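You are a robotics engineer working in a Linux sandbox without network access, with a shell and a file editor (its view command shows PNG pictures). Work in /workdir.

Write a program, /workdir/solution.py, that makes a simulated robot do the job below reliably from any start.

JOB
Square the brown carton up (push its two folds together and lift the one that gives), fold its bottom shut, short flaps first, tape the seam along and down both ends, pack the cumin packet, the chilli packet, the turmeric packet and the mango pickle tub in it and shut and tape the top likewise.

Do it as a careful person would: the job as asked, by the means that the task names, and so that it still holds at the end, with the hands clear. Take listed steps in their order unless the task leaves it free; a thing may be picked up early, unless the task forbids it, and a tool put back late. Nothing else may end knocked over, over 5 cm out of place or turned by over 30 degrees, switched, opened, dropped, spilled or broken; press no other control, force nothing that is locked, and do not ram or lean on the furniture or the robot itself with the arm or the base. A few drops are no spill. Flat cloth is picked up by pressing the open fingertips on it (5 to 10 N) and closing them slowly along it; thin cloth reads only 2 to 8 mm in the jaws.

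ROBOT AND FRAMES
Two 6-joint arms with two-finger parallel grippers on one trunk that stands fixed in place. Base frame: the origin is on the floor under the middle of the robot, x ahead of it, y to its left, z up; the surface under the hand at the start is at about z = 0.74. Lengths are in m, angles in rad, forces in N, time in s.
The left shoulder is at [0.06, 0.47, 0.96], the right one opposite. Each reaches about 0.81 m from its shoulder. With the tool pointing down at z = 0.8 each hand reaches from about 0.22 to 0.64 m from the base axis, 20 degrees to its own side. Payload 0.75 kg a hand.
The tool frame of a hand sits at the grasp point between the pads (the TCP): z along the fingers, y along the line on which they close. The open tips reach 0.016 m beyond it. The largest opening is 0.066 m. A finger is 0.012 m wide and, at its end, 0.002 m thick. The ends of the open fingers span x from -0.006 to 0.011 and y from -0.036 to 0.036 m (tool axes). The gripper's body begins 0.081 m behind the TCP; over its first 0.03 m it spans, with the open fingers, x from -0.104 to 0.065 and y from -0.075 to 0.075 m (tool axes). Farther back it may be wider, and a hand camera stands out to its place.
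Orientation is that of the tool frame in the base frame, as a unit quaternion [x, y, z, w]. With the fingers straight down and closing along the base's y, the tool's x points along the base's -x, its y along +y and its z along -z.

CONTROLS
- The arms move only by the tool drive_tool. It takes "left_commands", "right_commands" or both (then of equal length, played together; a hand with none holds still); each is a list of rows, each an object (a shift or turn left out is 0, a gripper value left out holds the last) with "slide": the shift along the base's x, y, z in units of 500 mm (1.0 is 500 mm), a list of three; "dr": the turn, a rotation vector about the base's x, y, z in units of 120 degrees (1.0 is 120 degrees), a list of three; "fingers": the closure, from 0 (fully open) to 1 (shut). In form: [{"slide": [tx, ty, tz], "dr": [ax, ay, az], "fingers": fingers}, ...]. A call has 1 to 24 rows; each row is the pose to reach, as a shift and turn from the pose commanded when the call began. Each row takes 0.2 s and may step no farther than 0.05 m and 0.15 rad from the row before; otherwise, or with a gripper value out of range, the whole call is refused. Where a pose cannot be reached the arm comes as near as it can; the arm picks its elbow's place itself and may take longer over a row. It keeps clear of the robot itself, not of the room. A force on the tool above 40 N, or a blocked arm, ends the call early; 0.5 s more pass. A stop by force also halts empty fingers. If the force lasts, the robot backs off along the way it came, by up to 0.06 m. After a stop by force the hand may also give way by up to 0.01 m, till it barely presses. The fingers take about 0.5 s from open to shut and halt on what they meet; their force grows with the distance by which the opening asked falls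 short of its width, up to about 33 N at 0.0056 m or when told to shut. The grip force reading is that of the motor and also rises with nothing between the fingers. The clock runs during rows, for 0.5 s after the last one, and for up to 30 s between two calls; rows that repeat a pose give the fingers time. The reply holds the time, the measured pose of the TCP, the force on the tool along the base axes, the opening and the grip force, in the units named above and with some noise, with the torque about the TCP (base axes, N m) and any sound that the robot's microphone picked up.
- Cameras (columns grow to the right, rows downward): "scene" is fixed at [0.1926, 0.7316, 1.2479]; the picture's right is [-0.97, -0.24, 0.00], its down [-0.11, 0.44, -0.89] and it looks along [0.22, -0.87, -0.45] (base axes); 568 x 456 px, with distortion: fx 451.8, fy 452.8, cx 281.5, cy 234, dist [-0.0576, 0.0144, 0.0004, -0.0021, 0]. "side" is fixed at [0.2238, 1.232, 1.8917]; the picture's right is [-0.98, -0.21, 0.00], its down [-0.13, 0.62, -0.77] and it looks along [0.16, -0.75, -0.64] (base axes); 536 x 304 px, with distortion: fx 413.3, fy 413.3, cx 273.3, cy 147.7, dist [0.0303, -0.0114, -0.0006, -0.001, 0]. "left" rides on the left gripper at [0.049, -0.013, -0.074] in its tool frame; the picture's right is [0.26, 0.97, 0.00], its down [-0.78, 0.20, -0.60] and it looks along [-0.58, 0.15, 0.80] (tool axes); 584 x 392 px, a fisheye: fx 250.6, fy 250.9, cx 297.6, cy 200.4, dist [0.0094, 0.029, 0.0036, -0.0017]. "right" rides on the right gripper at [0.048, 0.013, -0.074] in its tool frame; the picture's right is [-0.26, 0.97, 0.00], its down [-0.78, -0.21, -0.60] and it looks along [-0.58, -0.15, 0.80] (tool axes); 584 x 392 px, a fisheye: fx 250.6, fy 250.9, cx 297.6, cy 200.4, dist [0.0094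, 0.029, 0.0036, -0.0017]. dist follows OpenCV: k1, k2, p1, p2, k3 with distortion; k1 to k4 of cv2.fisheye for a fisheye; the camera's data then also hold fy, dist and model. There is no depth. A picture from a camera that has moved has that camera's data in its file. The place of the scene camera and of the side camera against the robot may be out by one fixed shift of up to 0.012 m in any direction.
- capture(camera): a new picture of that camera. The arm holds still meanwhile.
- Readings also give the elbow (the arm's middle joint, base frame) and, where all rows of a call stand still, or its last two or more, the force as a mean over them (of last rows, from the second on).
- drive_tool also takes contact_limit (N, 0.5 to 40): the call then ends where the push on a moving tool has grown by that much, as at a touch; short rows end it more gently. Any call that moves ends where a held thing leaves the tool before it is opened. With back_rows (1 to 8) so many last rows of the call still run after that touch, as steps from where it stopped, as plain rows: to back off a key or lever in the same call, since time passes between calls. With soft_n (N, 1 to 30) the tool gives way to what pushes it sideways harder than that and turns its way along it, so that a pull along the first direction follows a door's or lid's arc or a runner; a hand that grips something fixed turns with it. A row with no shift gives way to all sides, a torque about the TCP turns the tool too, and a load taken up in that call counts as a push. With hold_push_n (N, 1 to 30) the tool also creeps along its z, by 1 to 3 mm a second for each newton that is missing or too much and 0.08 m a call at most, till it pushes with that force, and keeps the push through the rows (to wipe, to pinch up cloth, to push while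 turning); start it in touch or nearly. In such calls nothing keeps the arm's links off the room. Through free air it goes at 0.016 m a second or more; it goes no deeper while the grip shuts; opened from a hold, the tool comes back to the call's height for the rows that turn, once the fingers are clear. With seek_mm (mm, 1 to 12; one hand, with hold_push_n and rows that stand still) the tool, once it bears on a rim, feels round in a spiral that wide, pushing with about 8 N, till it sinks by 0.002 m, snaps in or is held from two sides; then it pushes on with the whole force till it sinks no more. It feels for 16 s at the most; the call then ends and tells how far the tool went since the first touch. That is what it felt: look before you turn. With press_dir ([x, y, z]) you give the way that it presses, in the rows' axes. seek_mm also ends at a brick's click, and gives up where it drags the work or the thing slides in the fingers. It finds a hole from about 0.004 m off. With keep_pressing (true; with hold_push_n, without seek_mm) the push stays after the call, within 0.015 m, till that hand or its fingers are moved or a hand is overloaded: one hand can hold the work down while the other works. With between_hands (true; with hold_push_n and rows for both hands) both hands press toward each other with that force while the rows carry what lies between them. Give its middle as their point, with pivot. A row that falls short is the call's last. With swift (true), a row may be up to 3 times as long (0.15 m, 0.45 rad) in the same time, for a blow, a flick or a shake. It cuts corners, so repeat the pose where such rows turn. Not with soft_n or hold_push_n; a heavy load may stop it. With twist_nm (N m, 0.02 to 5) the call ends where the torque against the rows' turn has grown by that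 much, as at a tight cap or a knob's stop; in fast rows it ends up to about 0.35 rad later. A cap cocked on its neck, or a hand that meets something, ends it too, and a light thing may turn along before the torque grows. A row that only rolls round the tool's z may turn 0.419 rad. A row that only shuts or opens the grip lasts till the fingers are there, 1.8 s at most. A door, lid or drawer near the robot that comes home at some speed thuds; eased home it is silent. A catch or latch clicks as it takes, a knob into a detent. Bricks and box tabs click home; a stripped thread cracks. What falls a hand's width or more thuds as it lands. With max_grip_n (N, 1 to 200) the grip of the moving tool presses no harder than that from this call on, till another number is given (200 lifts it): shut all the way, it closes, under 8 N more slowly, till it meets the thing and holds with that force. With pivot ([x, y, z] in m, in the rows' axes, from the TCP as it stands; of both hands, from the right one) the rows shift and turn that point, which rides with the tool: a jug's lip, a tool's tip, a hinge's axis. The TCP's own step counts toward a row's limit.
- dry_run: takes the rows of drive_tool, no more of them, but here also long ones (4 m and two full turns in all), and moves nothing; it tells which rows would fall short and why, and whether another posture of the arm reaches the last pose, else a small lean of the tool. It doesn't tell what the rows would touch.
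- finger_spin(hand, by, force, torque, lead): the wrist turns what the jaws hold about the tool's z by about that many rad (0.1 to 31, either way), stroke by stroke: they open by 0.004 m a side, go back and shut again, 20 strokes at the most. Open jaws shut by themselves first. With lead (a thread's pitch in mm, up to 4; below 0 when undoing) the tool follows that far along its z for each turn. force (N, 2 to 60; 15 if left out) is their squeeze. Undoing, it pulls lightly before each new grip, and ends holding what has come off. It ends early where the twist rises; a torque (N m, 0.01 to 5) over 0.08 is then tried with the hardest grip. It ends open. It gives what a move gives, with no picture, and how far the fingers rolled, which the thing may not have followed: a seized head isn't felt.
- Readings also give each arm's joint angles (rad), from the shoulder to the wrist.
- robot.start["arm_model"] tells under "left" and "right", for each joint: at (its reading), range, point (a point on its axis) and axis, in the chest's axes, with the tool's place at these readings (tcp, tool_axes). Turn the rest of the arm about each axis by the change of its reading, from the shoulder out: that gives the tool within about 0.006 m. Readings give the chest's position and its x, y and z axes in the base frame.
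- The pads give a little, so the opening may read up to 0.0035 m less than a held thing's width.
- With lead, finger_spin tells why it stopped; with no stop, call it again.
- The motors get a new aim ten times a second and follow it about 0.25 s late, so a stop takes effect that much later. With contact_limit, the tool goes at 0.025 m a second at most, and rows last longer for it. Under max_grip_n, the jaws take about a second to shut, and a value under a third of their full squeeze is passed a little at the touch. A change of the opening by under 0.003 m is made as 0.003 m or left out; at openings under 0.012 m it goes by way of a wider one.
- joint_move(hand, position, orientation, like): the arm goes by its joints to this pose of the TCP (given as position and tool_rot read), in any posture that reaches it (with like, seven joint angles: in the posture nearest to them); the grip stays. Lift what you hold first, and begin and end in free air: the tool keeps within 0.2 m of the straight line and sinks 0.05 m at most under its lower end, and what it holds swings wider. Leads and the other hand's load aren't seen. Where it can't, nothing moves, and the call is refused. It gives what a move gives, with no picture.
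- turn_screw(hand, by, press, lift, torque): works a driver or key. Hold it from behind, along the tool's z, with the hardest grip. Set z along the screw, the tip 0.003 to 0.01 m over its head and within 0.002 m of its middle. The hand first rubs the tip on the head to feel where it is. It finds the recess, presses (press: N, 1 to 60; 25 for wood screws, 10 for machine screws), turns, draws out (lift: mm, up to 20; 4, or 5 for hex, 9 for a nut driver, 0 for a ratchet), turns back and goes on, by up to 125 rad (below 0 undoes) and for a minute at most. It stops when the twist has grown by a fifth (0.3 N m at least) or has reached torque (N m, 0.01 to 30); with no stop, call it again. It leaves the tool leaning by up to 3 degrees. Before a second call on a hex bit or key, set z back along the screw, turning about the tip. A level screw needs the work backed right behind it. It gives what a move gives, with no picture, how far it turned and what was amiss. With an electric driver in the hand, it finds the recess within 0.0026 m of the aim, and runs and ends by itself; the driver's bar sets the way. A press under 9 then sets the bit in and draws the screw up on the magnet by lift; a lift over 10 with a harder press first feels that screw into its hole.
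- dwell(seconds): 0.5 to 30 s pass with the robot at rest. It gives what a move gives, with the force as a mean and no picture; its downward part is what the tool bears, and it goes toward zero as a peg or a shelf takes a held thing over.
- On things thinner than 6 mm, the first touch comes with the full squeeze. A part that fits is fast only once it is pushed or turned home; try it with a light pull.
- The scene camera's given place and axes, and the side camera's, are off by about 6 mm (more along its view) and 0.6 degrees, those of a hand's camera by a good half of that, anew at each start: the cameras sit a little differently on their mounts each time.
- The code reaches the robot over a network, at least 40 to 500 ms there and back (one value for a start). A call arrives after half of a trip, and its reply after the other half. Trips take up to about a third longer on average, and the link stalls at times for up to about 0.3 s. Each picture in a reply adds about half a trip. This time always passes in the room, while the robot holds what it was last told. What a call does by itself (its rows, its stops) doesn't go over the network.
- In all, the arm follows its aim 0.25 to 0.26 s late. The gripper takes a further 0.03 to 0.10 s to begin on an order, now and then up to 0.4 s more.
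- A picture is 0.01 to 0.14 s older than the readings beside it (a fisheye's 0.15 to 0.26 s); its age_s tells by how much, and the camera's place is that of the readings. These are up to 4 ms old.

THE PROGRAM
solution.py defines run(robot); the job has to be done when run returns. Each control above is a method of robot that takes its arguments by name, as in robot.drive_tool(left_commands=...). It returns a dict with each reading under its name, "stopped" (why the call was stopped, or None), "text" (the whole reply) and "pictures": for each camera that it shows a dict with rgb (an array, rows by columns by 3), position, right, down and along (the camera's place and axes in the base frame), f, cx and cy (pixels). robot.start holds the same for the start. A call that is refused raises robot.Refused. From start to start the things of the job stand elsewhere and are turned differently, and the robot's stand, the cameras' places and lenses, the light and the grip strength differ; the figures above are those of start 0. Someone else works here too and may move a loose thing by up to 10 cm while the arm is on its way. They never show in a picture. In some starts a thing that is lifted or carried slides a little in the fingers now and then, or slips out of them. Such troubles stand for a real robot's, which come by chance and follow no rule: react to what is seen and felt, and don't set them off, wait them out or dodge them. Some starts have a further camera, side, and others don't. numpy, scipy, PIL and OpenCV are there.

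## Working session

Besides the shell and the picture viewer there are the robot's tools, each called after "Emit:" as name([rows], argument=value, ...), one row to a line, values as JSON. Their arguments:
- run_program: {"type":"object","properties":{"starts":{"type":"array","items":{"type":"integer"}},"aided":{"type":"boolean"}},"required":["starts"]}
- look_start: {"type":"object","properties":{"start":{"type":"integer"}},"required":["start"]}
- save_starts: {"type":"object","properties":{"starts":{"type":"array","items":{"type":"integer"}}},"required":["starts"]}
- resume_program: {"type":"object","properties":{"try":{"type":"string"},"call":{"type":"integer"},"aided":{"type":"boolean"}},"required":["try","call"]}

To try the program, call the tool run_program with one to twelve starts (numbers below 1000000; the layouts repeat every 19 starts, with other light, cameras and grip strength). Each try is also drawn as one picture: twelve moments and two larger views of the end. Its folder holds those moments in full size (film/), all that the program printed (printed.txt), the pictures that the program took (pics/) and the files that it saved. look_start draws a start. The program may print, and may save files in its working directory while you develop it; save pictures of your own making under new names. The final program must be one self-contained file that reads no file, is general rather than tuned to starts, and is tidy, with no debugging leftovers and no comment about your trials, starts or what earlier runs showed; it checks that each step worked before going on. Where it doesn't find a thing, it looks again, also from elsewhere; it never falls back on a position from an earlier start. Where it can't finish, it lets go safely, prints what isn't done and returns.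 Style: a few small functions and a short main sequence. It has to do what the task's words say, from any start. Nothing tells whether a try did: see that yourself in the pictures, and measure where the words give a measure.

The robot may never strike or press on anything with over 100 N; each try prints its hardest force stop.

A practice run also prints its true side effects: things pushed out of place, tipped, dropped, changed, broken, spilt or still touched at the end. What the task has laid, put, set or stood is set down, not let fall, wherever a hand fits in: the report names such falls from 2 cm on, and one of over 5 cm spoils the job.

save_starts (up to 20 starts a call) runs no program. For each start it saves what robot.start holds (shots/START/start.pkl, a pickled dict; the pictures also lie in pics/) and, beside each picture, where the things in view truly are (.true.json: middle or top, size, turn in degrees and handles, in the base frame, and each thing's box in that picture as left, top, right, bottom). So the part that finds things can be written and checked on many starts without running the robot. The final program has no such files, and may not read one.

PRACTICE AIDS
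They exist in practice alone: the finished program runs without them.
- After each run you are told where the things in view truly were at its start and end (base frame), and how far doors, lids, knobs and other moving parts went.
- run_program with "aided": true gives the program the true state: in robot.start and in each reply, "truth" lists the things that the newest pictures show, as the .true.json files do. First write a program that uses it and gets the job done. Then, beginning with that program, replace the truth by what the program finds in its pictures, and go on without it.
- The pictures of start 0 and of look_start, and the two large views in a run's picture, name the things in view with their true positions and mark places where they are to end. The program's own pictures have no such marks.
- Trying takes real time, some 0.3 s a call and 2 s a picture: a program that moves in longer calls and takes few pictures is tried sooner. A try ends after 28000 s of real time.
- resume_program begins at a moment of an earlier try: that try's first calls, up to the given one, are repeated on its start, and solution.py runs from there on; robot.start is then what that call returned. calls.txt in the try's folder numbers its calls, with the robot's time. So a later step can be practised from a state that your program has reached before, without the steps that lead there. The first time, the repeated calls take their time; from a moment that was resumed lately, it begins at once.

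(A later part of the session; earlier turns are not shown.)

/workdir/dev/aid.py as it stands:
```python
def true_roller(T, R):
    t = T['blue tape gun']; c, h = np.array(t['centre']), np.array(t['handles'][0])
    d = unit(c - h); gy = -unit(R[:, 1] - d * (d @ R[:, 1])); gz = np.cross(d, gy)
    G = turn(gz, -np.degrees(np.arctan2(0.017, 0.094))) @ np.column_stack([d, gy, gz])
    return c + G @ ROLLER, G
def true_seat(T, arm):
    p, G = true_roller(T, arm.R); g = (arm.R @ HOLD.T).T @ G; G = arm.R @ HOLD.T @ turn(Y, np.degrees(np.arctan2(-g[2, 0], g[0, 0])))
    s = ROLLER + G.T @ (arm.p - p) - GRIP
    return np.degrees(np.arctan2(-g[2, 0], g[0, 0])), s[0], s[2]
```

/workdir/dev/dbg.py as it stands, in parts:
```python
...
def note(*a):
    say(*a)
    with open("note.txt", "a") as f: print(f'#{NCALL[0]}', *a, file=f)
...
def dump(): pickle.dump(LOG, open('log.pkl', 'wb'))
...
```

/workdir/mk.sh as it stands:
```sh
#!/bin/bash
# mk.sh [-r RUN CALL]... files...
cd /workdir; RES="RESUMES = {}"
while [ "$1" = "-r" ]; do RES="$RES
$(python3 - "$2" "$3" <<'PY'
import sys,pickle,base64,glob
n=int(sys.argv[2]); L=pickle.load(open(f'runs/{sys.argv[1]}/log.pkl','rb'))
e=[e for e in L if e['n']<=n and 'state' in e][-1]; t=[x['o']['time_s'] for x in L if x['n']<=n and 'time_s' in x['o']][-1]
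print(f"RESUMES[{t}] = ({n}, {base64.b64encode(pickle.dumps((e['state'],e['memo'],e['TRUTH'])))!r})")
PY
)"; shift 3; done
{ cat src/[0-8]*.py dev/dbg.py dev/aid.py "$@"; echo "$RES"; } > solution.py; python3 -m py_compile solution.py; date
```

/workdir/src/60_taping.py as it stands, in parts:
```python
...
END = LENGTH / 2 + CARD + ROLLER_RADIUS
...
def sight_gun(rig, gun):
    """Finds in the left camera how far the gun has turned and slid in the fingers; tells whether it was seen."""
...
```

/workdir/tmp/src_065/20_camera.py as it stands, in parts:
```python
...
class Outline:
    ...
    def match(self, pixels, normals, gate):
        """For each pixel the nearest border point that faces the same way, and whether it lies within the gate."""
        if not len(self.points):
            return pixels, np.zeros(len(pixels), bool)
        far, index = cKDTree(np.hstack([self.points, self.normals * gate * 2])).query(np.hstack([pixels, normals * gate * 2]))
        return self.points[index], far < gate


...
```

```bash
cd /workdir; cat src/80_job.py; cat dev/x3.py; cat dev/dbg.py | head -120
```

```text
# ---------------------------------------------------------------- the job

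PACKING_PLACE = np.array([0.305, 0, TABLE])


def ensure(rig, what, step, done, thing=None):
    """Repeats a step till it is seen to be done, with a fresh look at a thing after each try."""
    for _ in range(4):
        try:
            step()
        except Stopped as why:
            print(f'{what}: {why}')
            withdraw(rig)
        if thing:
            locate(rig, thing)
        if done():
            return
    raise Failed(f'could not {what}')


class Job:
    """The steps of the job. Places on the table are reckoned from where the tape gun lay."""

    def __init__(self, rig):
        self.rig, self.flat, self.gun = rig, LyingCarton(), Gun()
        self.box = self.home = None

    def place(self, x, left_of_gun, y=0.0):
        """A place on the table at x and y, or farther left to keep its distance from the gun."""
        return np.array([x, max(self.home.middle[1] + left_of_gun, y), TABLE])

    def square(self):
        rig, flat = self.rig, self.flat
        calibrate(rig, flat)
        locate(rig, self.gun)
        self.home = copy(self.gun)
        goal = self.place(0.335, 0.332)

        def lies_ready():
            return np.linalg.norm(flat.middle - goal) < 0.015 and abs(flat.yaw) < 3.5

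        def open_up():
            if not lies_ready():
                ensure(rig, 'slide the flat carton', lambda: slide_flat(rig, flat, goal), lies_ready, flat)
            square_up(rig, flat)

        ensure(rig, 'square the carton up', open_up, lambda: abs(flat.corner - 90) < 12, flat)
        self.box = Carton(goal, 90, upright=False)

        def stands():
            if not search(rig, self.box):
                return True
            locate(rig, flat)

        ensure(rig, 'stand the carton up', lambda: stand_up(rig, flat), stands)

    def bring(self, goal, yaw, near=0.02, straight=7):
        """Slides the standing carton by a long flap till it is near a place and a heading."""
        box = self.box

        def there():
            return np.linalg.norm(box.middle - goal) < near and abs(box.yaw - yaw) < straight

        if not there():
            ensure(self.rig, 'move the carton', lambda: swing(self.rig, box, goal, (yaw - box.yaw + 135) % 180 - 135), there, box)

    def shut(self, pincher, start, end, yaw):
        rig, box = self.rig, self.box
        self.bring(start, 90, 0.04, 12)
        ensure(rig, 'fold the short flaps', lambda: fold_short_flaps(rig, box), lambda: min(box.flaps[1::2]) > 55, box)
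        ensure(rig, 'fold the first long flap', lambda: fold_far_flap(rig, box, pincher), lambda: box.flaps[0] > 25, box)
        self.bring(end, yaw, 0.018, 5)
        ensure(rig, 'fold the long flaps', lambda: fold_long_flaps(rig, box), lambda: min(box.flaps) > 35, box)

    def tape(self, rest):
        rig, box = self.rig, self.box
        ensure(rig, 'tape the seam', lambda: tape_seam(rig, box, self.gun, rest),
               lambda: box.taped and seam_is_taped(rig, box) and ends_are_taped(rig, box), box)

    def shut_bottom(self):
        self.shut('right', self.place(0.325, 0.335), self.place(0.32, 0.21, -0.005), -20)

    def tape_bottom(self):
        aside = copy(self.home)
        aside.middle = aside.middle - Y * 0.03
        self.tape(aside)

    def turn_over(self):
        """The carton has the same outline either way up, but only its bottom is taped."""
        rig, box = self.rig, self.box
        ensure(rig, 'turn the carton over', lambda: turn_over(rig, box, self.place(0.335, 0.3)), lambda: not seam_is_taped(rig, box), box)
        self.box = Carton(box.middle, box.yaw, upright=True)

    def pack_first(self, goods, *spot):
        """Packs the first of the goods that lie on the table."""
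        rig, box, thing = self.rig, self.box, goods[0]
        self.bring(PACKING_PLACE, 90, 0.025, 8)
        ensure(rig, f'pack the {thing.name}', lambda: pack(rig, box, thing, goods[1:], self.gun, spot),
               lambda: np.isfinite(along_inside(rig, box, thing)), box)

    def pack(self):
        """The packets go side by side along the far wall, the outer ones first, and the tub to the near wall."""
        goods = [Packet('cumin packet'), Packet('chilli packet'), Packet('turmeric packet'), Tub('mango pickle tub')]
        self.pack_first(goods, 0.02, 0.044, True)
        self.pack_first(goods[1:], -0.02, 0.044, True)
        gap = np.mean([along_inside(self.rig, self.box, thing) for thing in goods[:2]])
        self.pack_first(goods[2:], np.clip(np.nan_to_num(gap), -0.018, 0.018), 0.045)
        self.pack_first(goods[3:], 0, -0.058)

    def shut_top(self):
        self.shut('left', PACKING_PLACE, self.place(0.385, 0.21), -25)

    def tape_top(self):
        self.tape(self.home)

    def tidy(self):
        rig, gun, home = self.rig, self.gun, self.home

        def lies_home():
            return np.linalg.norm(gun.middle - home.middle) < 0.035 and np.trace(gun.axes.T @ home.axes) > 2.85

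        def put_back():
            park(rig, 'left')
            take_gun(rig, gun)
            put_gun(rig, gun, home)

        locate(rig, gun)
        if not lies_home():
            ensure(rig, 'put the tape gun back', put_back, lies_home, gun)


STEPS = {'square the carton up': Job.square, 'fold the bottom shut': Job.shut_bottom, 'tape the bottom': Job.tape_bottom,
         'turn the carton over': Job.turn_over, 'pack the goods': Job.pack, 'fold the top shut': Job.shut_top,
         'tape the top': Job.tape_top, 'put the tape gun back': Job.tidy}


def run(robot):
    rig = Rig(robot)
    job, todo = Job(rig), list(STEPS)
    try:
        while todo:
            STEPS[todo[0]](job)
            todo.pop(0)
        park(rig, *HANDS)
    except (Failed, robot.Refused) as why:
        print(f'Stopped: {why}. Not done: {", ".join(todo)}.')
        withdraw(rig)
_sight = sight_gun
def sight_gun(rig, gun):
    SC.clear(); ok = _sight(rig, gun); _state(rig); t = ''
    if TRUTH.get('blue tape gun', {}).get('n', -1) >= NCALL[0] - 1:
        d, a, b = true_seat(TRUTH, rig.arm['right']); tip = gun.hold.T @ (ROLLER - gun.grip) - (turn(Y, -d) @ HOLD).T @ (ROLLER - GRIP - [a, 0, b])
        t = f"true {ri([d, a * 1000, b * 1000])} roller err {ri(gun.hold @ tip * 1000)}"
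    note('SIGHT', r3(max(SC), 2), 'seen', ri([np.degrees(rotvec(HOLD @ gun.hold.T)[1]), *(gun.grip - GRIP)[::2] * 1000]), t)
    return ok
def trial(job): steps(job)
_ts = tape_shows; TS = []
def tape_shows(*a): o = _ts(*a); TS.append(o); return o
def _w(name):
    f = globals()[name]
    def g(*a): TS.clear(); o = f(*a); note('  contrast', r3(TS, 2)); return o
    globals()[name] = g
_w('seam_is_taped'); _w('ends_are_taped')
# ---- development logging (never part of the final program)
import pickle, traceback, sys, base64
def say(*a):
    with open('say.txt', 'a') as f: print(*a, file=f)
def note(*a):
    say(*a)
    with open("note.txt", "a") as f: print(f'#{NCALL[0]}', *a, file=f)
def r3(x, n=3): return np.round(np.asarray(x, float), n).tolist()
def ri(x): return str(np.int32(np.round(x)).tolist()).replace(' ', '')
RIG = []; JOB = []; LOG = []; TRUTH = {}; NCALL = [0]; MEMO = {}
def _note(o):
    for t in o.get('truth') or []: TRUTH[t['name'].replace('brown carton ', '')] = dict(t, n=NCALL[0])
def flaps(): return ' '.join(f"{''.join(w[0] for w in k.split()[:2])}={v['now']:.0f}" for k, v in sorted(TRUTH.items()) if 'now' in v and v['n'] >= NCALL[0] - 1 and abs(v['now']) > 3.5 and abs(v['now'] - 90) > 3.5 and k not in ('back wall', 'right wall'))
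def tline():
    c = TRUTH.get('brown carton')
    return f"C{ri(np.array(c['centre']) * 1000)} {c['yaw']:.0f} {c.get('tilt')} " + flaps() if c else ''
class Spy:
    def __init__(s, robot): s.r = robot; s.start = robot.start; s.Refused = robot.Refused; _note(robot.start)
    def __getattr__(s, name):
        def call(**kw):
            o = getattr(s.r, name)(**kw); NCALL[0] += 1; _note(o)
            LOG.append(dict(n=NCALL[0], name=name, kw=kw, o={k: v for k, v in o.items() if k not in ('pictures', 'truth')}, pic=(o.get('pictures') or {}).get(kw.get('camera')), cam=kw.get('camera'), bias=RIG[0].bias, TRUTH=dict(TRUTH)))
            return o
        return call
_follow = Rig.follow
def _logged(s, paths, fingers={}, free=True, **options):
    aims = {h: v[-1] for h, v in paths.items()}; n0 = len(s.heard); fr = sys._getframe(1)
    while fr.f_code.co_name in ('move', 'go', 'travel', 'roll', 'f2'): fr = fr.f_back
    try: _follow(s, paths, fingers, free, **options)
    finally:
        line = f"#{NCALL[0]} {s.reply['time_s']:.0f}s {fr.f_code.co_name}"
        for h, (p, R, *_) in aims.items():
            a = s.arm[h]; line += f" {h[0].upper()}{ri(p * 1000)} e{ri((a.p - p) * 1000)} {np.degrees(np.linalg.norm(rotvec(a.R @ R.T))):.0f}d F{ri(a.force)} o{a.opening*1000:.0f}"
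        _state(s); say(line, tline(), s.heard[n0:], s.reply['stopped'] or '')
        if s.heard[n0:] or s.reply['stopped']: note(fr.f_code.co_name, s.heard[n0:], s.reply['stopped'] or '')
Rig.follow = _logged
def _state(rig):
    if not LOG: return
    LOG[-1]['state'] = {h: dict(a.__dict__) for h, a in rig.arm.items()}; MEMO['bias'] = rig.bias, rig.certainty; MEMO['whites'] = rig.whites
    MEMO['job'] = {k: (type(v).__name__, v.__dict__) for k, v in JOB[0].__dict__.items() if isinstance(v, Thing)}
    LOG[-1]['memo'] = pickle.dumps(MEMO)
def true_pose(th):
    get = lambda k: TRUTH[k] if k in TRUTH and TRUTH[k]['n'] >= NCALL[0] - 1 else None
    if isinstance(th, LyingCarton):
        t = get('brown carton'); return t and [*t['centre'][:2], t['yaw'] + 90]
    if isinstance(th, Carton):
        f, b, t = get('brown carton'), get('back wall'), get('inside')
        if f and b: return [*(np.array(f['centre']) + b['centre'])[:2] / 2, f['yaw']]
        return t and [*t['top'][:2], t['yaw']]
    t = get('blue tape gun' if th.name == 'tape gun' else th.name)
    return t and [*t['centre'][:2], t['yaw'] + 90 * ('packet' in th.name)]
SC = []; _rough, _fit, _rec = rough_pose, fit, recognise
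def rough_pose(*a): o = _rough(*a); SC.append(o[0]); return o
def fit(*a, **k):
    o = _fit(*a, **k); SC.append(o[1])
    if k.get('learn'): note('calibrated', r3(o[0]), r3(o[1], 2), *[ri(RIG[0].bias[BIAS[h]] * np.repeat([1000, 57.3, 57.3, 57.3], 3)) for h in HANDS])
    return o
def recognise(rig, th, cams, *a, **k):
    SC.clear(); m0, y0 = th.middle, th.yaw; ok = _rec(rig, th, cams, *a, **k); t = true_pose(th); _state(rig)
    note(th.name.split()[0], 'ok' if ok else 'NOT FOUND', r3(SC, 2), ri([*th.middle[:2] * 1000, th.yaw]), 'vs expected', ri([*(th.middle - m0)[:2] * 1000, (th.yaw - y0 + 90) % 180 - 90]),
         'err ' + ri([*(th.middle[:2] - t[:2]) * 1000, (th.yaw - t[2] + 90) % 180 - 90]) if t else '', ri(th.flaps) if hasattr(th, 'flaps') else '', ri(th.corner) if hasattr(th, 'corner') else '', flaps() if th.name == 'carton' else '')
    return ok
def _wrap(name):
    f = globals()[name]
    def g(*a, **k): o = f(*a, **k); note(name, o); return o
    globals()[name] = g
for _n in ('along_inside', 'seam_is_taped', 'ends_are_taped'): _wrap(_n)
def steps(job, first=0, last=99):
    for k, (name, step) in enumerate(STEPS.items()):
        if first <= k <= last: note('=====', k, name, f"{job.rig.reply['time_s']:.0f}s"); step(job); dump()
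    if last == 99: park(job.rig, *HANDS); note('===== END', f"{job.rig.reply['time_s']:.0f}s")
def dump(): pickle.dump(LOG, open('log.pkl', 'wb'))
def run(robot):
    RESUME = RESUMES and robot.start.get('time_s', 1) > 0 and RESUMES[min(RESUMES, key=lambda t: abs(t - robot.start['time_s']))]
    if RESUME: NCALL[0] = RESUME[0]
    rig = Rig(Spy(robot)); RIG.append(rig); job = Job(rig); JOB.append(job)
    if RESUME:
        st, memo, truth = pickle.loads(base64.b64decode(RESUME[1]))
        MEMO.update(pickle.loads(memo))
        for k, v in truth.items(): TRUTH.setdefault(k, v)
        for h, d in st.items(): rig.arm[h].__dict__.update(d)
        rig.bias, rig.certainty = MEMO['bias']; rig.whites = MEMO.get('whites', rig.whites)
        for k, (cls, d) in MEMO['job'].items(): o = object.__new__(globals()[cls]); o.__dict__.update(d); setattr(job, k, o)
        if 'left_position' in robot.start: rig.take(robot.start)
    try: trial(job)
    except Exception as e: note('EXC', repr(e), [f.name for f in traceback.extract_tb(e.__traceback__)][2:]); print(repr(e))
    dump()
```

```bash
cd /workdir; for s in 228 241 245; do echo "== $s"; cat runs/066_start$s/printed.txt | cut -c1-150; grep -E "=====|SIGHT|seam_is|ends_are|contrast|tape_(far|near)_end.*(snap|left the)" runs/066_start$s/note.txt | cut -c1-130 | sed -n '3,32p'; done
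```

```text
== 228
tape the seam: the tape did not take
Failed('could not tape the seam')
#138 ===== 2 tape the bottom 283s
#156 SIGHT 0.96 seen [-2,-1,-3] true [-1,-3,-2] roller err [-2,0,4]
#162 SIGHT 0.88 seen [0,-5,-2] true [1,-7,-3] roller err [-2,0,3]
#168 tape_far_end  snap, rip, rip 
#169 SIGHT 0.98 seen [-2,-5,-3] true [-1,-8,-3] roller err [-2,0,3]
#178 tape_near_end  snap 
#208 SIGHT 0.97 seen [-3,-4,-4] true [-1,-5,-4] roller err [-2,0,6]
#214 tape_far_end  snap, rip, rip 
#215 SIGHT 0.97 seen [-4,-5,-5] true [-2,-8,-5] roller err [-3,0,5]
#224 tape_near_end  snap 
#254 SIGHT 0.83 seen [-2,-3,-5] true [-1,-3,-5] roller err [0,0,4]
#260 SIGHT 0.91 seen [1,-6,-6] true [3,-9,-7] roller err [-3,0,4]
#297 SIGHT 0.92 seen [-2,-3,-5] true [-1,-4,-3] roller err [-2,0,3]
#303 tape_far_end  snap, rip, rip 
#304 SIGHT 0.95 seen [-3,-2,-5] true [-2,-5,-3] roller err [-2,0,4]
#313 tape_near_end  snap 
== 241
tape the seam: the tape gun was not seen in the hand
Failed('could not tape the seam')
#141 ===== 2 tape the bottom 261s
#159 SIGHT 0.94 seen [3,3,-1] true [3,1,1] roller err [-2,0,2]
#165 SIGHT 0.98 seen [6,-1,3] true [6,-3,-1] roller err [-2,0,-3]
#171 tape_far_end  snap, rip, rip 
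#172 SIGHT 1.0 seen [7,-3,1] true [7,-5,-2] roller err [-2,0,-1]
#181 tape_near_end  snap 
#212 SIGHT 0.92 seen [1,0,-1] true [1,-1,-2] roller err [-1,0,2]
#218 tape_far_end  snap, rip, rip 
#219 SIGHT 1.0 seen [2,-1,2] true [2,-4,-2] roller err [-3,0,-4]
#228 tape_near_end  snap 
#259 SIGHT 0.93 seen [1,4,-2] true [2,2,-1] roller err [-2,0,3]
#265 tape_far_end  snap, rip, rip 
#266 SIGHT 1.0 seen [3,3,1] true [3,0,-2] roller err [-3,0,-5]
#275 tape_near_end  snap 
#306 SIGHT 0.82 seen [-8,-7,6] true [-11,-10,16] roller err [-3,0,0]
#312 SIGHT 0.56 seen [-8,-7,6] true [-12,-14,16] roller err [-7,0,-3]
== 245
tape the seam: the tape gun was not seen in the hand
tape the seam: stopped in row 12 (right hand): the held thing left the tool; the commanded pose is now the measured one
Failed('could not tape the seam')
#137 ===== 2 tape the bottom 272s
#155 SIGHT 0.95 seen [5,-5,7] true [5,-2,10] roller err [3,0,3]
#162 SIGHT 0.94 seen [6,-9,5] true [6,-6,8] roller err [2,0,3]
#172 tape_near_end  snap 
#186 seam_is_taped True
#186   contrast [0.64, 0.69, 0.66, 0.64, 0.66, 0.71, 0.72]
#188 ends_are_taped False
#188   contrast [-0.1, -0.12]
#206 SIGHT 0.94 seen [4,1,4] true [4,4,8] roller err [3,0,2]
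#213 SIGHT 0.95 seen [6,-3,5] true [5,-1,6] roller err [2,0,0]
#222 tape_near_end  snap 
#237 seam_is_taped True
#237   contrast [0.67, 0.7, 0.67, 0.65, 0.66, 0.71, 0.73]
#240 ends_are_taped True
#240   contrast [1.02, -0.08, 0.57, 0.53]
#240 ===== 3 turn the carton over 515s
#257 seam_is_taped False
#257   contrast [-0.01, 0.01, -0.02, -0.0, 0.01, 0.1, 0.02]
#257 ===== 4 pack the goods 555s
#458 ===== 5 fold the top shut 891s
#504 ===== 6 tape the top 1009s
#522 SIGHT 0.49 seen [0,0,0] true [-7,4,30] roller err [2,0,7]
#556 SIGHT 0.99 seen [6,-3,8] true [7,-2,9] roller err [1,0,4]
#563 SIGHT 0.88 seen [8,-7,5] true [8,-5,7] roller err [1,0,2]
#572 tape_near_end  snap, rip, snap 
#620 SIGHT 1.0 seen [3,-2,4] true [3,0,6] roller err [2,0,3]
#627 SIGHT 0.94 seen [6,-5,3] true [6,-4,4] roller err [1,0,2]
#636 tape_near_end  snap 
#651 seam_is_taped True
#651   contrast [0.64, 0.68, 0.65, 0.65, 0.62, 0.67, 0.71]
```

```bash
cd /workdir; python3 dev/tp2.py 066_start228 066_start241 | cut -c1-900 | sed 's/ #/\n   #/g' | awk '/^066/{n=0} {n++} n<=16' | cut -c1-110; for s in 231 240 230 232 234 236 238 244 246; do echo -n "$s: "; grep -cE "tape_far_end.*snap" runs/066_start$s/note.txt | tr '\n' ' ';  grep -E "tape_near_end.*snap|ends_are_taped" runs/066_start$s/note.txt | cut -d' ' -f2- | tr '\n' ';' | cut -c1-250; echo; done
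```

```text
066_start228
#155(20,25)m(20,29,-11)t(19,26,19)l-1c3o1.8
   #157(18,-67)m(19,-71,-3)t(19,-74,12)l-9c3o1.8
   #158(12,-63)m(12,-62,-0)t(13,-65,8)l-9c3o1.8
   #159(-3,-19)m(-24,-17,-3)t(1,-29,8)l-2c3o3.7
   #160(20,-19)m(21,-16,-6)t(23,-23,6)l-8c3o1.8
   #161(20,26)m(19,24,-3)t(21,18,3)l-0c3o1.8
   #163(19,-63)m(17,-57,-6)t(19,-64,6)l-8c3o1.8
   #164(13,-59)m(13,-67,-11)t(14,-73,10)l-9c3o1.8
   #165(-2,-15)m(-32,-8,-8)t(1,-24,8)l0c3o4.4r
   #166(-4,-5)m(-25,8,-3)t(-5,-7,7)l-3c3o3.3
   #167(-17,5)m(-27,12,-4)t(-26,3,0)l-7c3o1.8
   #168(-75,3)m(-70,8,-1)t(-68,0,8)l3c3o1.8SNAPrr
   #174(-2,3)m(2,-2,8)t(-7,-5,4)l56c3o1.8rrrrr
   #175(10,-18)m(9,-15,9)t(0,-17,2)l61c3o1.8
   #176(3,-24)m(-4,-21,14)t(2,-40,9)l59c3o3.7
066_start241
#158(20,25)m(17,29,-12)t(18,30,2)l-0c-3o2.0
   #160(18,-71)m(22,-72,-20)t(24,-73,9)l-8c-4o2.0
   #161(12,-67)m(10,-71,-19)t(12,-71,8)l-8c-3o2.0
   #162(-3,-23)m(-20,-19,-18)t(1,-25,3)l-2c-4o3.0
   #163(20,-23)m(21,-17,-19)t(25,-20,-2)l-7c-4o2.0
   #164(20,22)m(17,26,-16)t(21,23,-6)l1c-4o2.0
   #166(18,-66)m(23,-63,-31)t(26,-66,8)l-7c-4o2.0
   #167(12,-62)m(11,-70,-34)t(15,-75,13)l-8c-4o2.0
   #169(-5,-8)m(-23,6,-27)t(-7,-4,-1)l-3c-4o3.0
   #170(-18,2)m(-29,8,-28)t(-27,1,-0)l-6c-4o2.0
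   #171(-75,0)m(-69,7,-26)t(-67,1,-1)l4c-4o2.0SNAPrr
   #177(-2,3)m(2,-3,-27)t(-3,-7,3)l56c-3o1.7rrrrr
   #178(9,-18)m(10,-15,-24)t(4,-18,-1)l62c-3o2.0
   #179(3,-25)m(3,-21,-21)t(1,-30,-3)l64c-3o2.2
   #180(3,-54)m(-1,-50,-19)t(-0,-64,-4)l64c-3o3.0r
231: 1 tape_near_end  snap ;tape_near_end  snap ;ends_are_taped False;tape_near_end  snap ;ends_are_taped True;tape_near_end  snap ;ends_are_taped False;tape_near_end  snap ;ends_are_taped True;

240: 1 tape_near_end  snap ;ends_are_taped True;tape_near_end  snap, rip, snap ;tape_near_end  rip, snap, rip ;tape_near_end  snap ;tape_near_end  snap, rip, snap ;ends_are_taped True;

230: 0 tape_near_end  snap ;ends_are_taped True;tape_near_end  snap, rip, snap ;ends_are_taped True;

232: 0 tape_near_end  snap ;ends_are_taped True;tape_near_end  snap, rip, snap ;ends_are_taped True;

234: 0 tape_near_end  snap ;ends_are_taped True;tape_near_end  snap, rip, snap, rip, snap, rip, snap, rip ;ends_are_taped True;

236: 0 tape_near_end  snap ;ends_are_taped True;tape_near_end  snap ;ends_are_taped True;

238: 0 tape_near_end  snap ;ends_are_taped True;tape_near_end  snap, rip, snap, rip, snap, rip, snap ;ends_are_taped True;

244: 0 tape_near_end  snap ;ends_are_taped True;tape_near_end  snap, rip, snap ;ends_are_taped True;

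246: 0 tape_near_end  snap ;ends_are_taped True;tape_near_end  snap, rip, snap ;ends_are_taped True;
```

```bash
cd /workdir; python3 dev/tp2.py 065 066 > tmp/tp_6566.txt; python3 - <<'E'
import re
name=''
for line in open('/workdir/tmp/tp_6566.txt'):
    if line.startswith('0'): name=line.strip()[:3]+'_'+line.strip()[-3:]; continue
    items=line.split()
    out=[]
    for it in items:
        m=re.match(r'#(\d+)\((-?\d+),(-?\d+)\)m\((.*?)\)(?:t\((.*?)\)l(-?\d+)c(-?\d+))?o(-?[\d.]+)(.*)',it)
        if not m: continue
        n,c0,c1,mm,t,l,c,o,snd=m.groups(); c0=int(c0);c1=int(c1)
        if l is not None and int(l)>30: break
        if c0<=0: out.append(f"({t}){'l'+l if l and c1<-12 else ''}{'o'+o if c1<-12 else ''}{snd}")
    print(name, items[0][:4], ' '.join(out))
E
```

```text
065_229 #154 (1,-22,12)l-3o2.7rr (-5,-6,8) (-27,2,2) (-72,1,1)rr
065_229 #436 (0,-18,2)l-3o3.0rr (-15,1,-1) (-29,6,-2) (-71,-0,-3)rr
065_232 #155 (-1,-20,9)l-4o2.2rrr (-7,-5,3)r (-28,2,1) (-74,-0,-0)rr
065_233 #163 (-1,-19,5)l-5o2.1rr (-22,0,-2)r (-25,5,1) (-69,0,-2)rr
065_233 #438 (-0,-14,-2)l-5o2.7rr (-29,11,-7)l-9o1.8r (-26,6,-4) (-71,1,-2)rr
065_234 #150 (1,-22,12)l-4o2.5rr (-8,-4,6)r (-28,2,3) (-68,1,-1)rr
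065_235 #150 (0,-20,5)l-3o2.6rr (-26,0,1) (-30,2,-0) (-69,-0,-2)rr
065_235 #446 (1,-22,-3)l-3o2.6rr (-8,-5,-5) (-28,0,-6) (-66,-0,-3)rr
065_237 #155 (-0,-25,11)l-5o2.4rr (-6,-5,8)l-5o2.4 (-23,0,4) (-67,1,4)rr
065_237 #453 (-0,-18,1)l-5o2.4rr (-6,-3,-1)l-5o2.4 (-23,6,-3) (-66,1,0)rr
065_239 #152 (2,-22,5)l-2o3.2rr (-2,-9,-0) (-32,2,-1) (-71,0,-6)rr
065_239 #411 (-0,-19,-3)l-2o3.2rr (-8,-5,-7) (-28,4,-7) (-68,1,-8)rr
065_240 #151 (1,-22,6)l-3o3.0r (-7,-5,4)r (-27,1,2) (-70,0,0)rr
065_240 #436 (0,-17,-2)l-3o3.0r (-12,-0,-8) (-26,5,-6) (-64,1,-4)SNAPrr
065_240 #482 (1,-19,2)l-2o3.0rr (-9,-3,-4) (-26,4,-4) (-68,0,-2)rr
065_240 #528 (1,-21,-1)l-2o3.0rr (-9,-5,-5)l-5o2.6 (-28,2,-4) (-69,-0,-4)rr
065_240 #574 (0,-18,-2)l-2o3.0rr (-9,-3,-6)l-5o2.2r (-26,4,-4) (-67,1,-2)rr
065_242 #160 (-1,-21,10)l-4o2.8rr (-4,-7,3)l-4o2.8 (-26,2,2) (-65,-0,1)rr
065_242 #445 (-1,-16,-4)l-4o2.8rr (-6,-5,-8) (-27,6,-11) (-69,0,-8)rr
065_242 #496 (-1,-18,-0)l-3o2.8rrr (-4,-7,-4) (-31,6,-8) (-70,1,-8)rr
065_243 #154 (1,-21,-1)l-5o2.2rr (-6,-4,-5) (-20,2,-9) (-64,1,-8)rr
065_243 #437 (1,-23,-13)l-4o2.5rr (-0,-12,-18) (-23,2,-21) (-63,2,-24)
065_243 #483 (0,-22,-3)l-4o2.8rr (-5,-7,-7) (-26,3,-6) (-67,-0,-5)rr
066_228 #155 (1,-29,8)l-2o3.7 (1,-24,8)l0o4.4r (-5,-7,7) (-26,3,0) (-68,0,8)SNAPrr
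066_228 #207 (1,-19,-3)l-2o3.3r (-7,-4,-8) (-23,3,-10) (-69,-0,-1)SNAPrr
066_228 #253 (-0,-21,0)l-2o3.3 (0,-30,13)l-1o4.1
066_228 #296 (1,-23,2)l-2o3.7r (-6,-5,-3) (-27,3,-3) (-68,0,1)SNAPrr
066_230 #152 (-1,-19,11)l-5o2.3rr (-8,-4,4) (-26,2,3) (-67,-0,1)rr
066_230 #550 (0,-20,2)rr (-8,-4,-2)r (-22,2,-2) (-64,-1,-5)r
066_231 #160 (1,-23,7)l-2o3.5r (-8,-4,0) (-28,3,-0) (-71,0,3)SNAPrr
066_231 #207 (2,-20,0)l-1o3.5rr (-30,3,-8) (-32,5,-6) (-76,1,-6)rr
066_231 #258 (1,-19,-1)l-2o3.5r (-30,3,-10)r (-29,6,-11) (-73,0,-9)rr
066_231 #584 (2,-17,-4)l-2o3.2r (-27,4,-11)r (-27,7,-9) (-72,1,-6)rr
066_231 #635 (1,-16,-1)l-2o3.5rr (-31,6,-7) (-30,5,-6) (-74,0,-2)rr
066_232 #152 (-1,-17,9)l-4o2.4rrr (-8,-3,4)l-4o2.4 (-29,4,0)r (-73,0,-1)rr
066_232 #426 (-1,-19,-2)l-4o2.4rr (-5,-6,-7) (-29,4,-9) (-73,0,-8)rr
066_234 #151 (1,-20,6)l-3o2.5rrr (-30,1,0) (-30,3,2) (-68,-0,-0)rr
066_234 #425 (-1,-19,3)l-4o2.2rr (-7,-6,-3) (-25,2,-2) (-66,0,-2)rr
066_236 #155 (-1,-17,7)l-5o2.2rr (-25,1,-1)r (-27,5,-2) (-68,1,-1)rr
066_236 #439 (1,-18,-2)l-4o2.6rr (-7,-3,-6)l-5o2.6 (-27,6,-9) (-67,1,-9)rr
066_238 #153 (0,-21,3)l-3o2.4rr (-8,-4,0) (-26,2,1) (-69,0,-1)rr
066_238 #427 (2,-19,-3)l-3o2.4rr (-9,-3,-9) (-26,6,-7) (-67,1,-9)rr
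066_240 #154 (1,-20,4)l-3o2.6r (-7,-5,-2) (-25,2,0) (-68,1,-1)rr
066_240 #460 (0,-19,-3)l-3o3.0r (-7,-6,-9) (-23,3,-8) (-66,1,-7)SNAPrr
066_240 #507 (1,-20,-1)l-3o3.0rr (-10,-2,-2) (-24,1,-1) (-69,0,0)rr
066_240 #554 (-1,-20,1)l-2o3.0rr (-5,-6,-6) (-29,3,-5) (-69,-0,-3)rr
066_241 #158 (1,-25,3)l-2o3.0 (-7,-4,-1) (-27,1,-0) (-67,1,-1)SNAPrr
066_241 #211 (-0,-23,-0)l-2o3.2r (-6,-5,-6) (-29,1,-8) (-67,0,-8)SNAPrr
066_241 #258 (0,-23,-4)l-2o3.2r (-7,-6,-7)l-4o2.5 (-27,1,-14) (-67,1,-13)SNAPrr
066_241 #305 (2,-24,5)
066_244 #153 (3,-23,-1)l-4o2.2rr (-4,-7,-8) (-24,3,-8) (-67,1,-11)rr
066_244 #482 (-0,-22,-9)l-5o2.2rr (-5,-7,-13) (-23,1,-16) (-64,1,-13)rr
066_245 #154 (-23,1,3) (-29,5,1) (-73,1,-0)rr
066_245 #205 (0,-20,5)l-2o3.4r (-26,1,-4) (-30,4,-8) (-73,1,-5)rr
066_245 #521 
066_245 #555 (-70,1,-4)rr
066_245 #619 (-1,-17,-2)l-1o3.4rr (-9,-1,-8)r (-33,5,-8) (-69,1,-9)rr
066_246 #174 (1,-22,6)l-2o3.0 (-27,2,1)r (-28,4,1) (-69,0,-0)rr
066_246 #459 (1,-20,-1)l-2o3.5rr (-15,1,-1)l-7o1.9 (-29,5,-2) (-69,1,-3)rr
```

```bash
cd /workdir; sed -n 1,215p src/10_motion.py
```

```text
from contextlib import suppress
from copy import copy
from functools import partial
from itertools import product

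import cv2
import numpy as np
from scipy.linalg import block_diag
from scipy.spatial import cKDTree
from scipy.spatial.transform import Rotation

HANDS = ('left', 'right')
TABLE = 0.74
X, Y, Z = np.eye(3)


class Failed(Exception):
    """A step that could not be done."""


class Stopped(Failed):
    """A move that ended early: it was blocked, or the hand lost what it held."""


# ---------------------------------------------------------------- geometry

def unit(v):
    v = np.asarray(v, float)
    return v / np.linalg.norm(v, axis=-1, keepdims=True)


def turn(axis, degrees):
    return Rotation.from_rotvec(np.radians(degrees) * np.asarray(axis, float)).as_matrix()


def rotmat(v):
    return Rotation.from_rotvec(v).as_matrix()


def rotvec(R):
    return Rotation.from_matrix(R).as_rotvec()


def frame(z, y):
    """Tool axes with the fingers along z, closing along y."""
    z = unit(z)
    y = unit(y - z * np.dot(y, z))
    return np.column_stack([np.cross(y, z), y, z])


def wrap(angle):
    return (angle + np.pi) % (2 * np.pi) - np.pi


# ---------------------------------------------------------------- arm model

SIDE = {'left': -1.0, 'right': 1.0}
UPPER, UPPER_BEND, FOREARM, HAND = 0.30585, 0.19595, 0.3, 0.1997
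JOINT_LOW = np.array([-3.05, -1.81, 0.22, -3.05, -1.83, -3.05])
JOINT_HIGH = np.array([3.05, 1.22, 3.10, 3.05, 2.19, 3.05])
JOINT_STEP = np.array([0.08, 0.09, 0.1, 0.14, 0.13, 0.14])
JOINT_PLAY = np.array([0.0044, 0.012, 0.009, 0.003, 0.003, 0.005])
JOINT_SAG = np.array([0.0, 0.044, 0.023, 0.066, 0.054, 0.017])
JOINT_STIFFNESS = np.array([68.0, 220.0, 260.0, 120.0, 150.0, 40.0])

# The errors to be found for each hand: its camera's shift and turn on the mount, and the offsets of the joints.
BIAS = {'left': slice(0, 12), 'right': slice(12, 24)}
BIAS_SPREAD = np.repeat([0.003, 0.005, 0.02, 0.045] * 2, 3)


def shoulder(hand):
    return np.array([0.06, -0.47 * SIDE[hand], 0.96])


def about_z(a):
    c, s = np.cos(a), np.sin(a)
    return np.array([[c, -s, 0], [s, c, 0], [0, 0, 1.0]])


def about_y(a):
    c, s = np.cos(a), np.sin(a)
    return np.array([[c, 0, s], [0, 1.0, 0], [-s, 0, c]])


def chain(hand, q):
    """Tool pose, and the axis and a point of each joint."""
    s, base = SIDE[hand], shoulder(hand)
    waist = about_z(s * q[0])
    elbow = base + UPPER * (waist @ about_y(q[1] + UPPER_BEND))[:, 2]
    forearm = waist @ about_y(q[1] + q[2])
    wrist = elbow + FOREARM * forearm[:, 2]
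    rolled = forearm @ about_z(s * q[3])
    R = rolled @ about_y(q[4]) @ about_z(s * q[5])
    axes = np.array([s * Z, waist[:, 1], waist[:, 1], s * forearm[:, 2], rolled[:, 1], s * R[:, 2]])
    return wrist + HAND * R[:, 2], R, axes, np.array([base, base, elbow, wrist, wrist, wrist])


def joints_for(hand, p, R, like=None):
    """Joint angles for a tool pose (nearest to like), or None if it is too far."""
    s, w = SIDE[hand], p - HAND * R[:, 2] - shoulder(hand)
    heading, out = np.arctan2(w[1], w[0]), np.hypot(w[0], w[1])
    cosine = (w @ w - UPPER ** 2 - FOREARM ** 2) / (2 * UPPER * FOREARM)
    if abs(cosine) > 1:
        return None
    bend = np.arccos(cosine)
    lean = np.arctan2(out, w[2]) - np.arctan2(FOREARM * np.sin(bend), UPPER + FOREARM * cosine)
    M = (about_z(heading) @ about_y(lean + bend)).T @ R
    roll, spin = np.arctan2(M[1, 2], M[0, 2]), np.arctan2(M[2, 1], -M[2, 0])
    pitch = np.arccos(np.clip(M[2, 2], -1, 1))
    arm = [s * heading, lean - UPPER_BEND, bend + UPPER_BEND]
    q = np.array(arm + [s * roll, pitch, s * spin])
    like = np.array(arm + [0, 0.3, 0]) if like is None else like
    return min((q, other_wrist(q)), key=lambda q: np.abs(q - like).sum())


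def in_reach(hand, p, R):
    """The pose, drawn level toward the shoulder as far as the arm needs."""
    w = p - HAND * R[:, 2] - shoulder(hand)
    return p - unit(w * [1, 1, 0]) * max(0, np.hypot(*w[:2]) - np.sqrt(0.585 ** 2 - w[2] ** 2)), R


def other_wrist(q):
    return np.array([*q[:3], wrap(q[3] + np.pi), -q[4], wrap(q[5] + np.pi)])


def joint_margin(q):
    return -1.0 if q is None else np.minimum(q - JOINT_LOW, JOINT_HIGH - q).min()


def straightened(hand, a, b, count):
    """Postures from a to b in which the wrist's joints turn evenly and the tool keeps to a straight line."""
    path = np.linspace(a, b, count + 1)[1:]
    for q, wanted in zip(path, np.linspace(chain(hand, a)[0], chain(hand, b)[0], count + 1)[1:]):
        for _ in range(6):
            p, _, axes, points = chain(hand, q)
            J = np.cross(axes[:3], p - points[:3])
            q[:3] += np.linalg.solve(J @ J.T + 0.002 * np.eye(3), J @ (wanted - p))
            q[:] = np.clip(q, JOINT_LOW + [0, 0, 0.2, 0, 0, 0], JOINT_HIGH)
    return path


def sag(hand, q):
    """How far the joints give under the hand's weight."""
    _, R, axes, points = chain(hand, q)
    weight_at = points[3] + 0.1 * R[:, 2] - 0.012 * R[:, 0]
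    return JOINT_SAG * np.einsum('ij,ij->i', np.cross(weight_at - points, -Z), axes)


def give(hand, q, push, at):
    """How far the joints give when a point of the tool pushes with this force."""
    p, R, axes, points = chain(hand, q)
    return np.einsum('ij,ij->i', np.cross(p + R @ at - points, push), axes) / JOINT_STIFFNESS


class Arm:
    """Turns wanted tool poses into commands that allow for the joints' play and sag."""

    def __init__(self, hand, reply):
        self.hand, self.offset, self.shut = hand, np.zeros(6), False
        self.read(reply)
        self.play = np.zeros(6)
        self.carry()
        self.rest()

    def carry(self, weight=0.0, centre=0 * Z, tip=0 * Z):
        """Notes the weight in the hand, where it acts and with which point it pushes (tool axes)."""
        self.weight, self.centre, self.tip = weight, centre, tip

    def droop(self, q):
        return sag(self.hand, q) - give(self.hand, q, self.weight * Z, self.centre)

    def read(self, reply):
        get = lambda key: np.array(reply[f'{self.hand}_{key}'], float)
        self.joints = np.delete(get('joint angles'), 2)
        self.p, self.R = chain(self.hand, self.joints + self.offset)[:2]
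        self.force, self.opening = get('force'), float(get('opening'))

    def correct(self, offset):
        """Takes new errors of the joints' readings; the arm stays where it is."""
        self.q, self.offset = self.q + offset - self.offset, offset
        self.p, self.R = chain(self.hand, self.joints + offset)[:2]
        self.aim = (*self.pose_at(self.q)[:2], self.aim[2])

    def rest(self):
        """Takes the pose that is read as the wanted one."""
        self.shift, self.twist = np.zeros(3), np.eye(3)
        self.aim, self.q = (self.p, self.R, np.zeros(3)), self.joints + self.offset
        self.sent = chain(self.hand, self.joints - self.droop(self.q))[:2]

    def solve(self, p, R, like):
        q = joints_for(self.hand, p + self.shift, self.twist @ R, like)
        if q is None:
            raise Failed(f'the {self.hand} hand cannot reach {np.round(p, 3)}')
        return q

    def rows_to(self, p, R):
        """How many rows the joints need for a short step."""
        return int(np.clip(np.ceil((np.abs(self.solve(p, R, self.q) - self.q) / JOINT_STEP).max() / 1.5), 1, 8))

    def command(self, p, R, push):
        self.aim, q = (p, R, push), self.solve(p, R, self.q)
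        self.play = np.clip(self.play + 5 * (q - self.q), -JOINT_PLAY, JOINT_PLAY)
        self.q = q
        return chain(self.hand, q - self.offset + self.play - self.droop(q) + give(self.hand, q, push, self.tip))[:2]

    def posture(self, p, R, bend):
        """Joint angles for a pose, the wrist bent to the side that bend's sign gives."""
        q = self.solve(p, R, self.q)
        return other_wrist(q) if q[4] * bend < 0 else q

    def pose_at(self, q):
        p, R = chain(self.hand, q)[:2]
        return p - self.shift, self.twist.T @ R, np.zeros(3)

    def learn(self):
```

```bash
cd /workdir; grep -E "^#(15[4-9]|16[0-8]) " runs/066_start228/say.txt | grep -v SIGHT | cut -c1-120; grep -E "^#(15[2-9]) " runs/066_start232/say.txt | grep -v SIGHT | cut -c1-120; sed -n 158,160p runs/066_start228/calls.txt | cut -c1-200
```

```text
#154 322s tape_far_end R[445,-172,1156] e[-1,1,0] 1d F[1,0,-10] o22 C[352,76,866] 161 90   
#155 324s tape_far_end R[485,-59,1142] e[-1,1,4] 0d F[-14,-11,-12] o22 C[352,76,866] 161 90   
#157 327s tape_far_end R[508,-63,1043] e[1,0,-3] 0d F[17,11,-3] o22 C[352,76,866] 161 90   
#158 328s tape_far_end R[503,-61,1047] e[0,1,1] 0d F[17,11,-2] o22 C[352,76,866] 161 90   
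#159 332s tape_far_end R[487,-61,1091] e[-15,11,1] 2d F[5,-1,-11] o24 C[352,76,866] 161 90   
#160 333s tape_far_end R[510,-64,1091] e[0,-5,3] 1d F[-16,-9,-9] o22 C[352,76,866] 161 90   
#161 335s tape_far_end R[486,-55,1142] e[-1,-1,-1] 0d F[2,0,-11] o22 C[352,76,866] 161 90   
#163 337s tape_far_end R[509,-64,1047] e[-2,4,7] 1d F[14,8,-2] o22 C[352,76,866] 161 90   
#164 338s tape_far_end R[503,-62,1051] e[1,-2,-8] 1d F[18,12,-2] o22 C[352,76,866] 161 90   
#165 342s tape_far_end R[486,-65,1095] e[-21,19,6] 3d F[5,-1,-11] o24 C[352,76,866] 161 90   rip 
#166 344s tape_far_end R[486,-59,1105] e[-16,12,12] 2d F[-14,-11,-10] o23 C[352,76,866] 161 90   
#167 346s tape_far_end R[469,-49,1117] e[-6,5,7] 1d F[16,13,2] o22 C[352,76,866] 161 90   
#168 349s tape_far_end R[389,-14,1121] e[4,-3,5] 1d F[9,8,8] o22 C[352,76,866] 161 90   snap, rip, rip 
#152 282s tape_far_end R[485,-66,1142] e[-3,2,2] 0d F[-13,-9,-10] o22 C[339,72,866] 160 90   
#154 285s tape_far_end R[506,-74,1036] e[3,0,1] 0d F[14,8,-4] o22 C[339,72,866] 160 90   
#155 286s tape_far_end R[501,-71,1040] e[1,-2,-4] 0d F[16,9,-4] o22 C[339,72,866] 160 90   
#156 289s tape_far_end R[485,-71,1084] e[-6,6,5] 1d F[7,-3,-12] o22 C[339,72,866] 160 90   rip, rip, rip 
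#157 291s tape_far_end R[484,-68,1094] e[-10,8,11] 1d F[-6,-7,-8] o22 C[339,72,866] 160 90   
#158 292s tape_far_end R[467,-58,1106] e[-8,7,6] 1d F[15,9,-2] o22 C[339,72,866] 160 90   rip 
#159 296s tape_far_end R[390,-21,1110] e[3,-3,4] 1d F[9,7,8] o22 C[339,72,866] 160 90   rip, rip 
158 328.2 s drive_tool
159 332.1 s drive_tool
160 333.3 s drive_tool
```

```bash
cd /workdir; cat > dev/f1.py <<'E'
def trial(job):
    rig, box, gun = job.rig, job.box, job.gun
    steer = partial(roll, rig, box, gun)
    for lean, push, down in ((-8, 7, -3), (-15, 7, -3), (-22, 7, -3), (-8, 3.5, -3), (-15, 11, -3), (-8, 14, -3), (-22, 12, -3)):
        steer((END + 0.02, 0.025, 0), free=True); sight_gun(rig, gun)
        note('VARIANT', lean, push, down)
        steer((END + 0.022, -0.02, lean), (END + 0.022, -0.074, lean), (END + 0.018, -0.068, lean), free=True)
        steer((END + 0.012, -0.064, lean), free=True)
        for up in (-0.058, -0.046, -0.034, -0.022): steer((END - 0.003, up, lean, -push, down), step=0.004)
        steer((END + 0.02, -0.02, lean))
        dump()
E
./mk.sh -r 066_start228 155 dev/f1.py
```

```text
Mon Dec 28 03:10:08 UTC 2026
```

Emit:
resume_program(try="066_start228", call=155, aided=true)

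```text
start 228: the program ran to its end; ended at 419 s after 63 calls; force stops 0; side effects: parcel back bottom is still touched; parcel front bottom is still touched; parcel gun is still touched; picture: runs/067_start228/film.png
truly, at the start (base frame, m): brown carton middle [0.335, 0.06, 0.742], turned -80.0 degrees; cumin packet middle [0.507, 0.165, 0.758], turned 101.0 degrees; brown carton inside top [0.292, 0.052, 0.818], turned -80.0 degrees; chilli packet middle [0.576, 0.049, 0.758], turned -79.0 degrees; turmeric packet middle [0.563, -0.057, 0.758], turned -89.0 degrees; mango pickle tub middle [0.591, -0.137, 0.774], turned -7.0 degrees; brown carton left top flap middle [0.414, 0.104, 0.748], turned to 0.0 degrees (shut 90.0, open 0.0); brown carton left wall middle [0.33, 0.09, 0.748], turned to 2.0 degrees (shut 90.0, open 0.0); brown carton front top flap middle [0.423, 0.075, 0.742], turned to 0.0 degrees (shut 90.0, open 0.0); brown carton left bottom flap middle [0.247, 0.075, 0.748], turned to 0.0 degrees (shut 90.0, open 0.0); brown carton front bottom flap middle [0.248, 0.045, 0.742], turned to 0.0 degrees (shut 90.0, open 0.0); brown carton back bottom flap middle [0.274, -0.103, 0.751], turned to 0.0 degrees (shut 90.0, open 0.0); brown carton back top flap middle [0.449, -0.072, 0.751], turned to 0.0 degrees (shut 90.0, open 0.0); brown carton back wall middle [0.361, -0.088, 0.751], turned to 178.0 degrees (shut 90.0, open 0.0); brown carton right bottom flap middle [0.283, -0.132, 0.744], turned to -0.0 degrees (shut 90.0, open 0.0); brown carton right wall middle [0.367, -0.118, 0.744], turned to 2.0 degrees (shut 90.0, open 0.0)
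truly, at the end (base frame, m): brown carton middle [0.352, 0.077, 0.866], turned 161.0 degrees; cumin packet middle [0.518, 0.164, 0.758], turned 102.0 degrees; brown carton inside top [0.327, 0.004, 0.911], turned 161.0 degrees; chilli packet middle [0.576, 0.049, 0.758], turned -79.0 degrees; turmeric packet middle [0.563, -0.057, 0.758], turned -89.0 degrees; mango pickle tub middle [0.591, -0.137, 0.774], turned -7.0 degrees; brown carton right bottom flap middle [0.26, 0.026, 0.913], turned to 90.0 degrees (shut 90.0, open 0.0); brown carton right wall middle [0.224, 0.039, 0.866], turned to 88.7 degrees (shut 90.0, open 0.0); brown carton back bottom flap middle [0.311, -0.031, 0.917], turned to 90.3 degrees (shut 90.0, open 0.0); blue tape gun middle [0.545, -0.098, 1.014], turned 174.0 degrees; brown carton front bottom flap middle [0.339, 0.041, 0.917], turned to 90.3 degrees (shut 90.0, open 0.0); brown carton back wall middle [0.299, -0.067, 0.866], turned to 91.3 degrees (shut 90.0, open 0.0); brown carton left bottom flap middle [0.39, -0.017, 0.913], turned to 90.0 degrees (shut 90.0, open 0.0); brown carton right top flap middle [0.224, 0.04, 0.781], turned to 0.0 degrees (shut 90.0, open 0.0); brown carton back top flap middle [0.299, -0.067, 0.778], turned to 0.7 degrees (shut 90.0, open 0.0); brown carton front top flap middle [0.352, 0.076, 0.778], turned to 0.7 degrees (shut 90.0, open 0.0)
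truly, parts that move: brown carton left top flap turns from 90 (shut) to 0 (open) degrees: 0 at the start, 0 to 0 on the way, 0 at the end; brown carton left wall turns from 90 (shut) to 0 (open) degrees: 2 at the start, 2 to 135 on the way, 88.7 at the end; brown carton front top flap turns from 90 (shut) to 0 (open) degrees: 0 at the start, -1 to 2.3 on the way, 0.7 at the end; brown carton left bottom flap turns from 90 (shut) to 0 (open) degrees: 0 at the start, 0 to 132.8 on the way, 90 at the end; brown carton front bottom flap turns from 90 (shut) to 0 (open) degrees: 0 at the start, -1 to 90.3 on the way, 90.3 at the end; brown carton back bottom flap turns from 90 (shut) to 0 (open) degrees: 0 at the start, -1.1 to 90.3 on the way, 90.3 at the end; brown carton back top flap turns from 90 (shut) to 0 (open) degrees: 0 at the start, -0.4 to 2.8 on the way, 0.7 at the end; brown carton back wall turns from 90 (shut) to 0 (open) degrees: 178 at the start, 45 to 178 on the way, 91.3 at the end
```

```bash
cd /workdir; grep -E "VARIANT|SIGHT" runs/067_start228/note.txt | cut -c1-90 | paste - - ; python3 dev/tp2.py 067 | tr ' ' '\n' | grep -E "\(-[0-9]+,-" | sed 's/([-0-9,]*)m/ m/; s/c[-0-9]*o/ o/' | paste - - - - 
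```

```text
#157 VARIANT -8 7 -3	#166 VARIANT -15 7 -3
#175 VARIANT -22 7 -3	#184 VARIANT -8 3.5 -3
#193 VARIANT -15 11 -3	#202 VARIANT -8 14 -3
#211 VARIANT -22 12 -3	
#160 m(-17,-46,-1)t(2,-55,7)l-3 o2.9	#161 m(-20,-35,-2)t(1,-46,7)l-2 o3.3	#162 m(-22,-25,0)t(1,-35,6)l-2 o3.3	#163 m(-21,-12,-0)t(1,-22,4)l-2 o3.7
#169 m(-17,-47,-4)t(1,-62,3)l-10 o3.3	#170 m(-21,-38,-4)t(0,-55,4)l-9 o3.7r	#171 m(-21,-24,-4)t(-1,-40,2)l-9 o3.7	#172 m(-22,-12,-4)t(1,-30,3)l-8 o3.7r
#178 m(-13,-41,-13)t(1,-61,6)l-16 o3.3	#179 m(-16,-27,-14)t(-1,-48,6)l-16 o3.7r	#180 m(-18,-14,-14)t(0,-35,6)l-16 o3.7	#181 m(-18,-3,-13)t(1,-25,4)l-15 o3.7
#187 m(-3,-42,-22)t(1,-55,10)l-7 o1.8	#188 m(-6,-27,-23)t(1,-42,7)l-6 o2.2	#189 m(-6,-16,-22)t(1,-31,9)l-6 o2.2	#190 m(-6,-2,-21)t(-1,-17,7)l-6 o2.2
```

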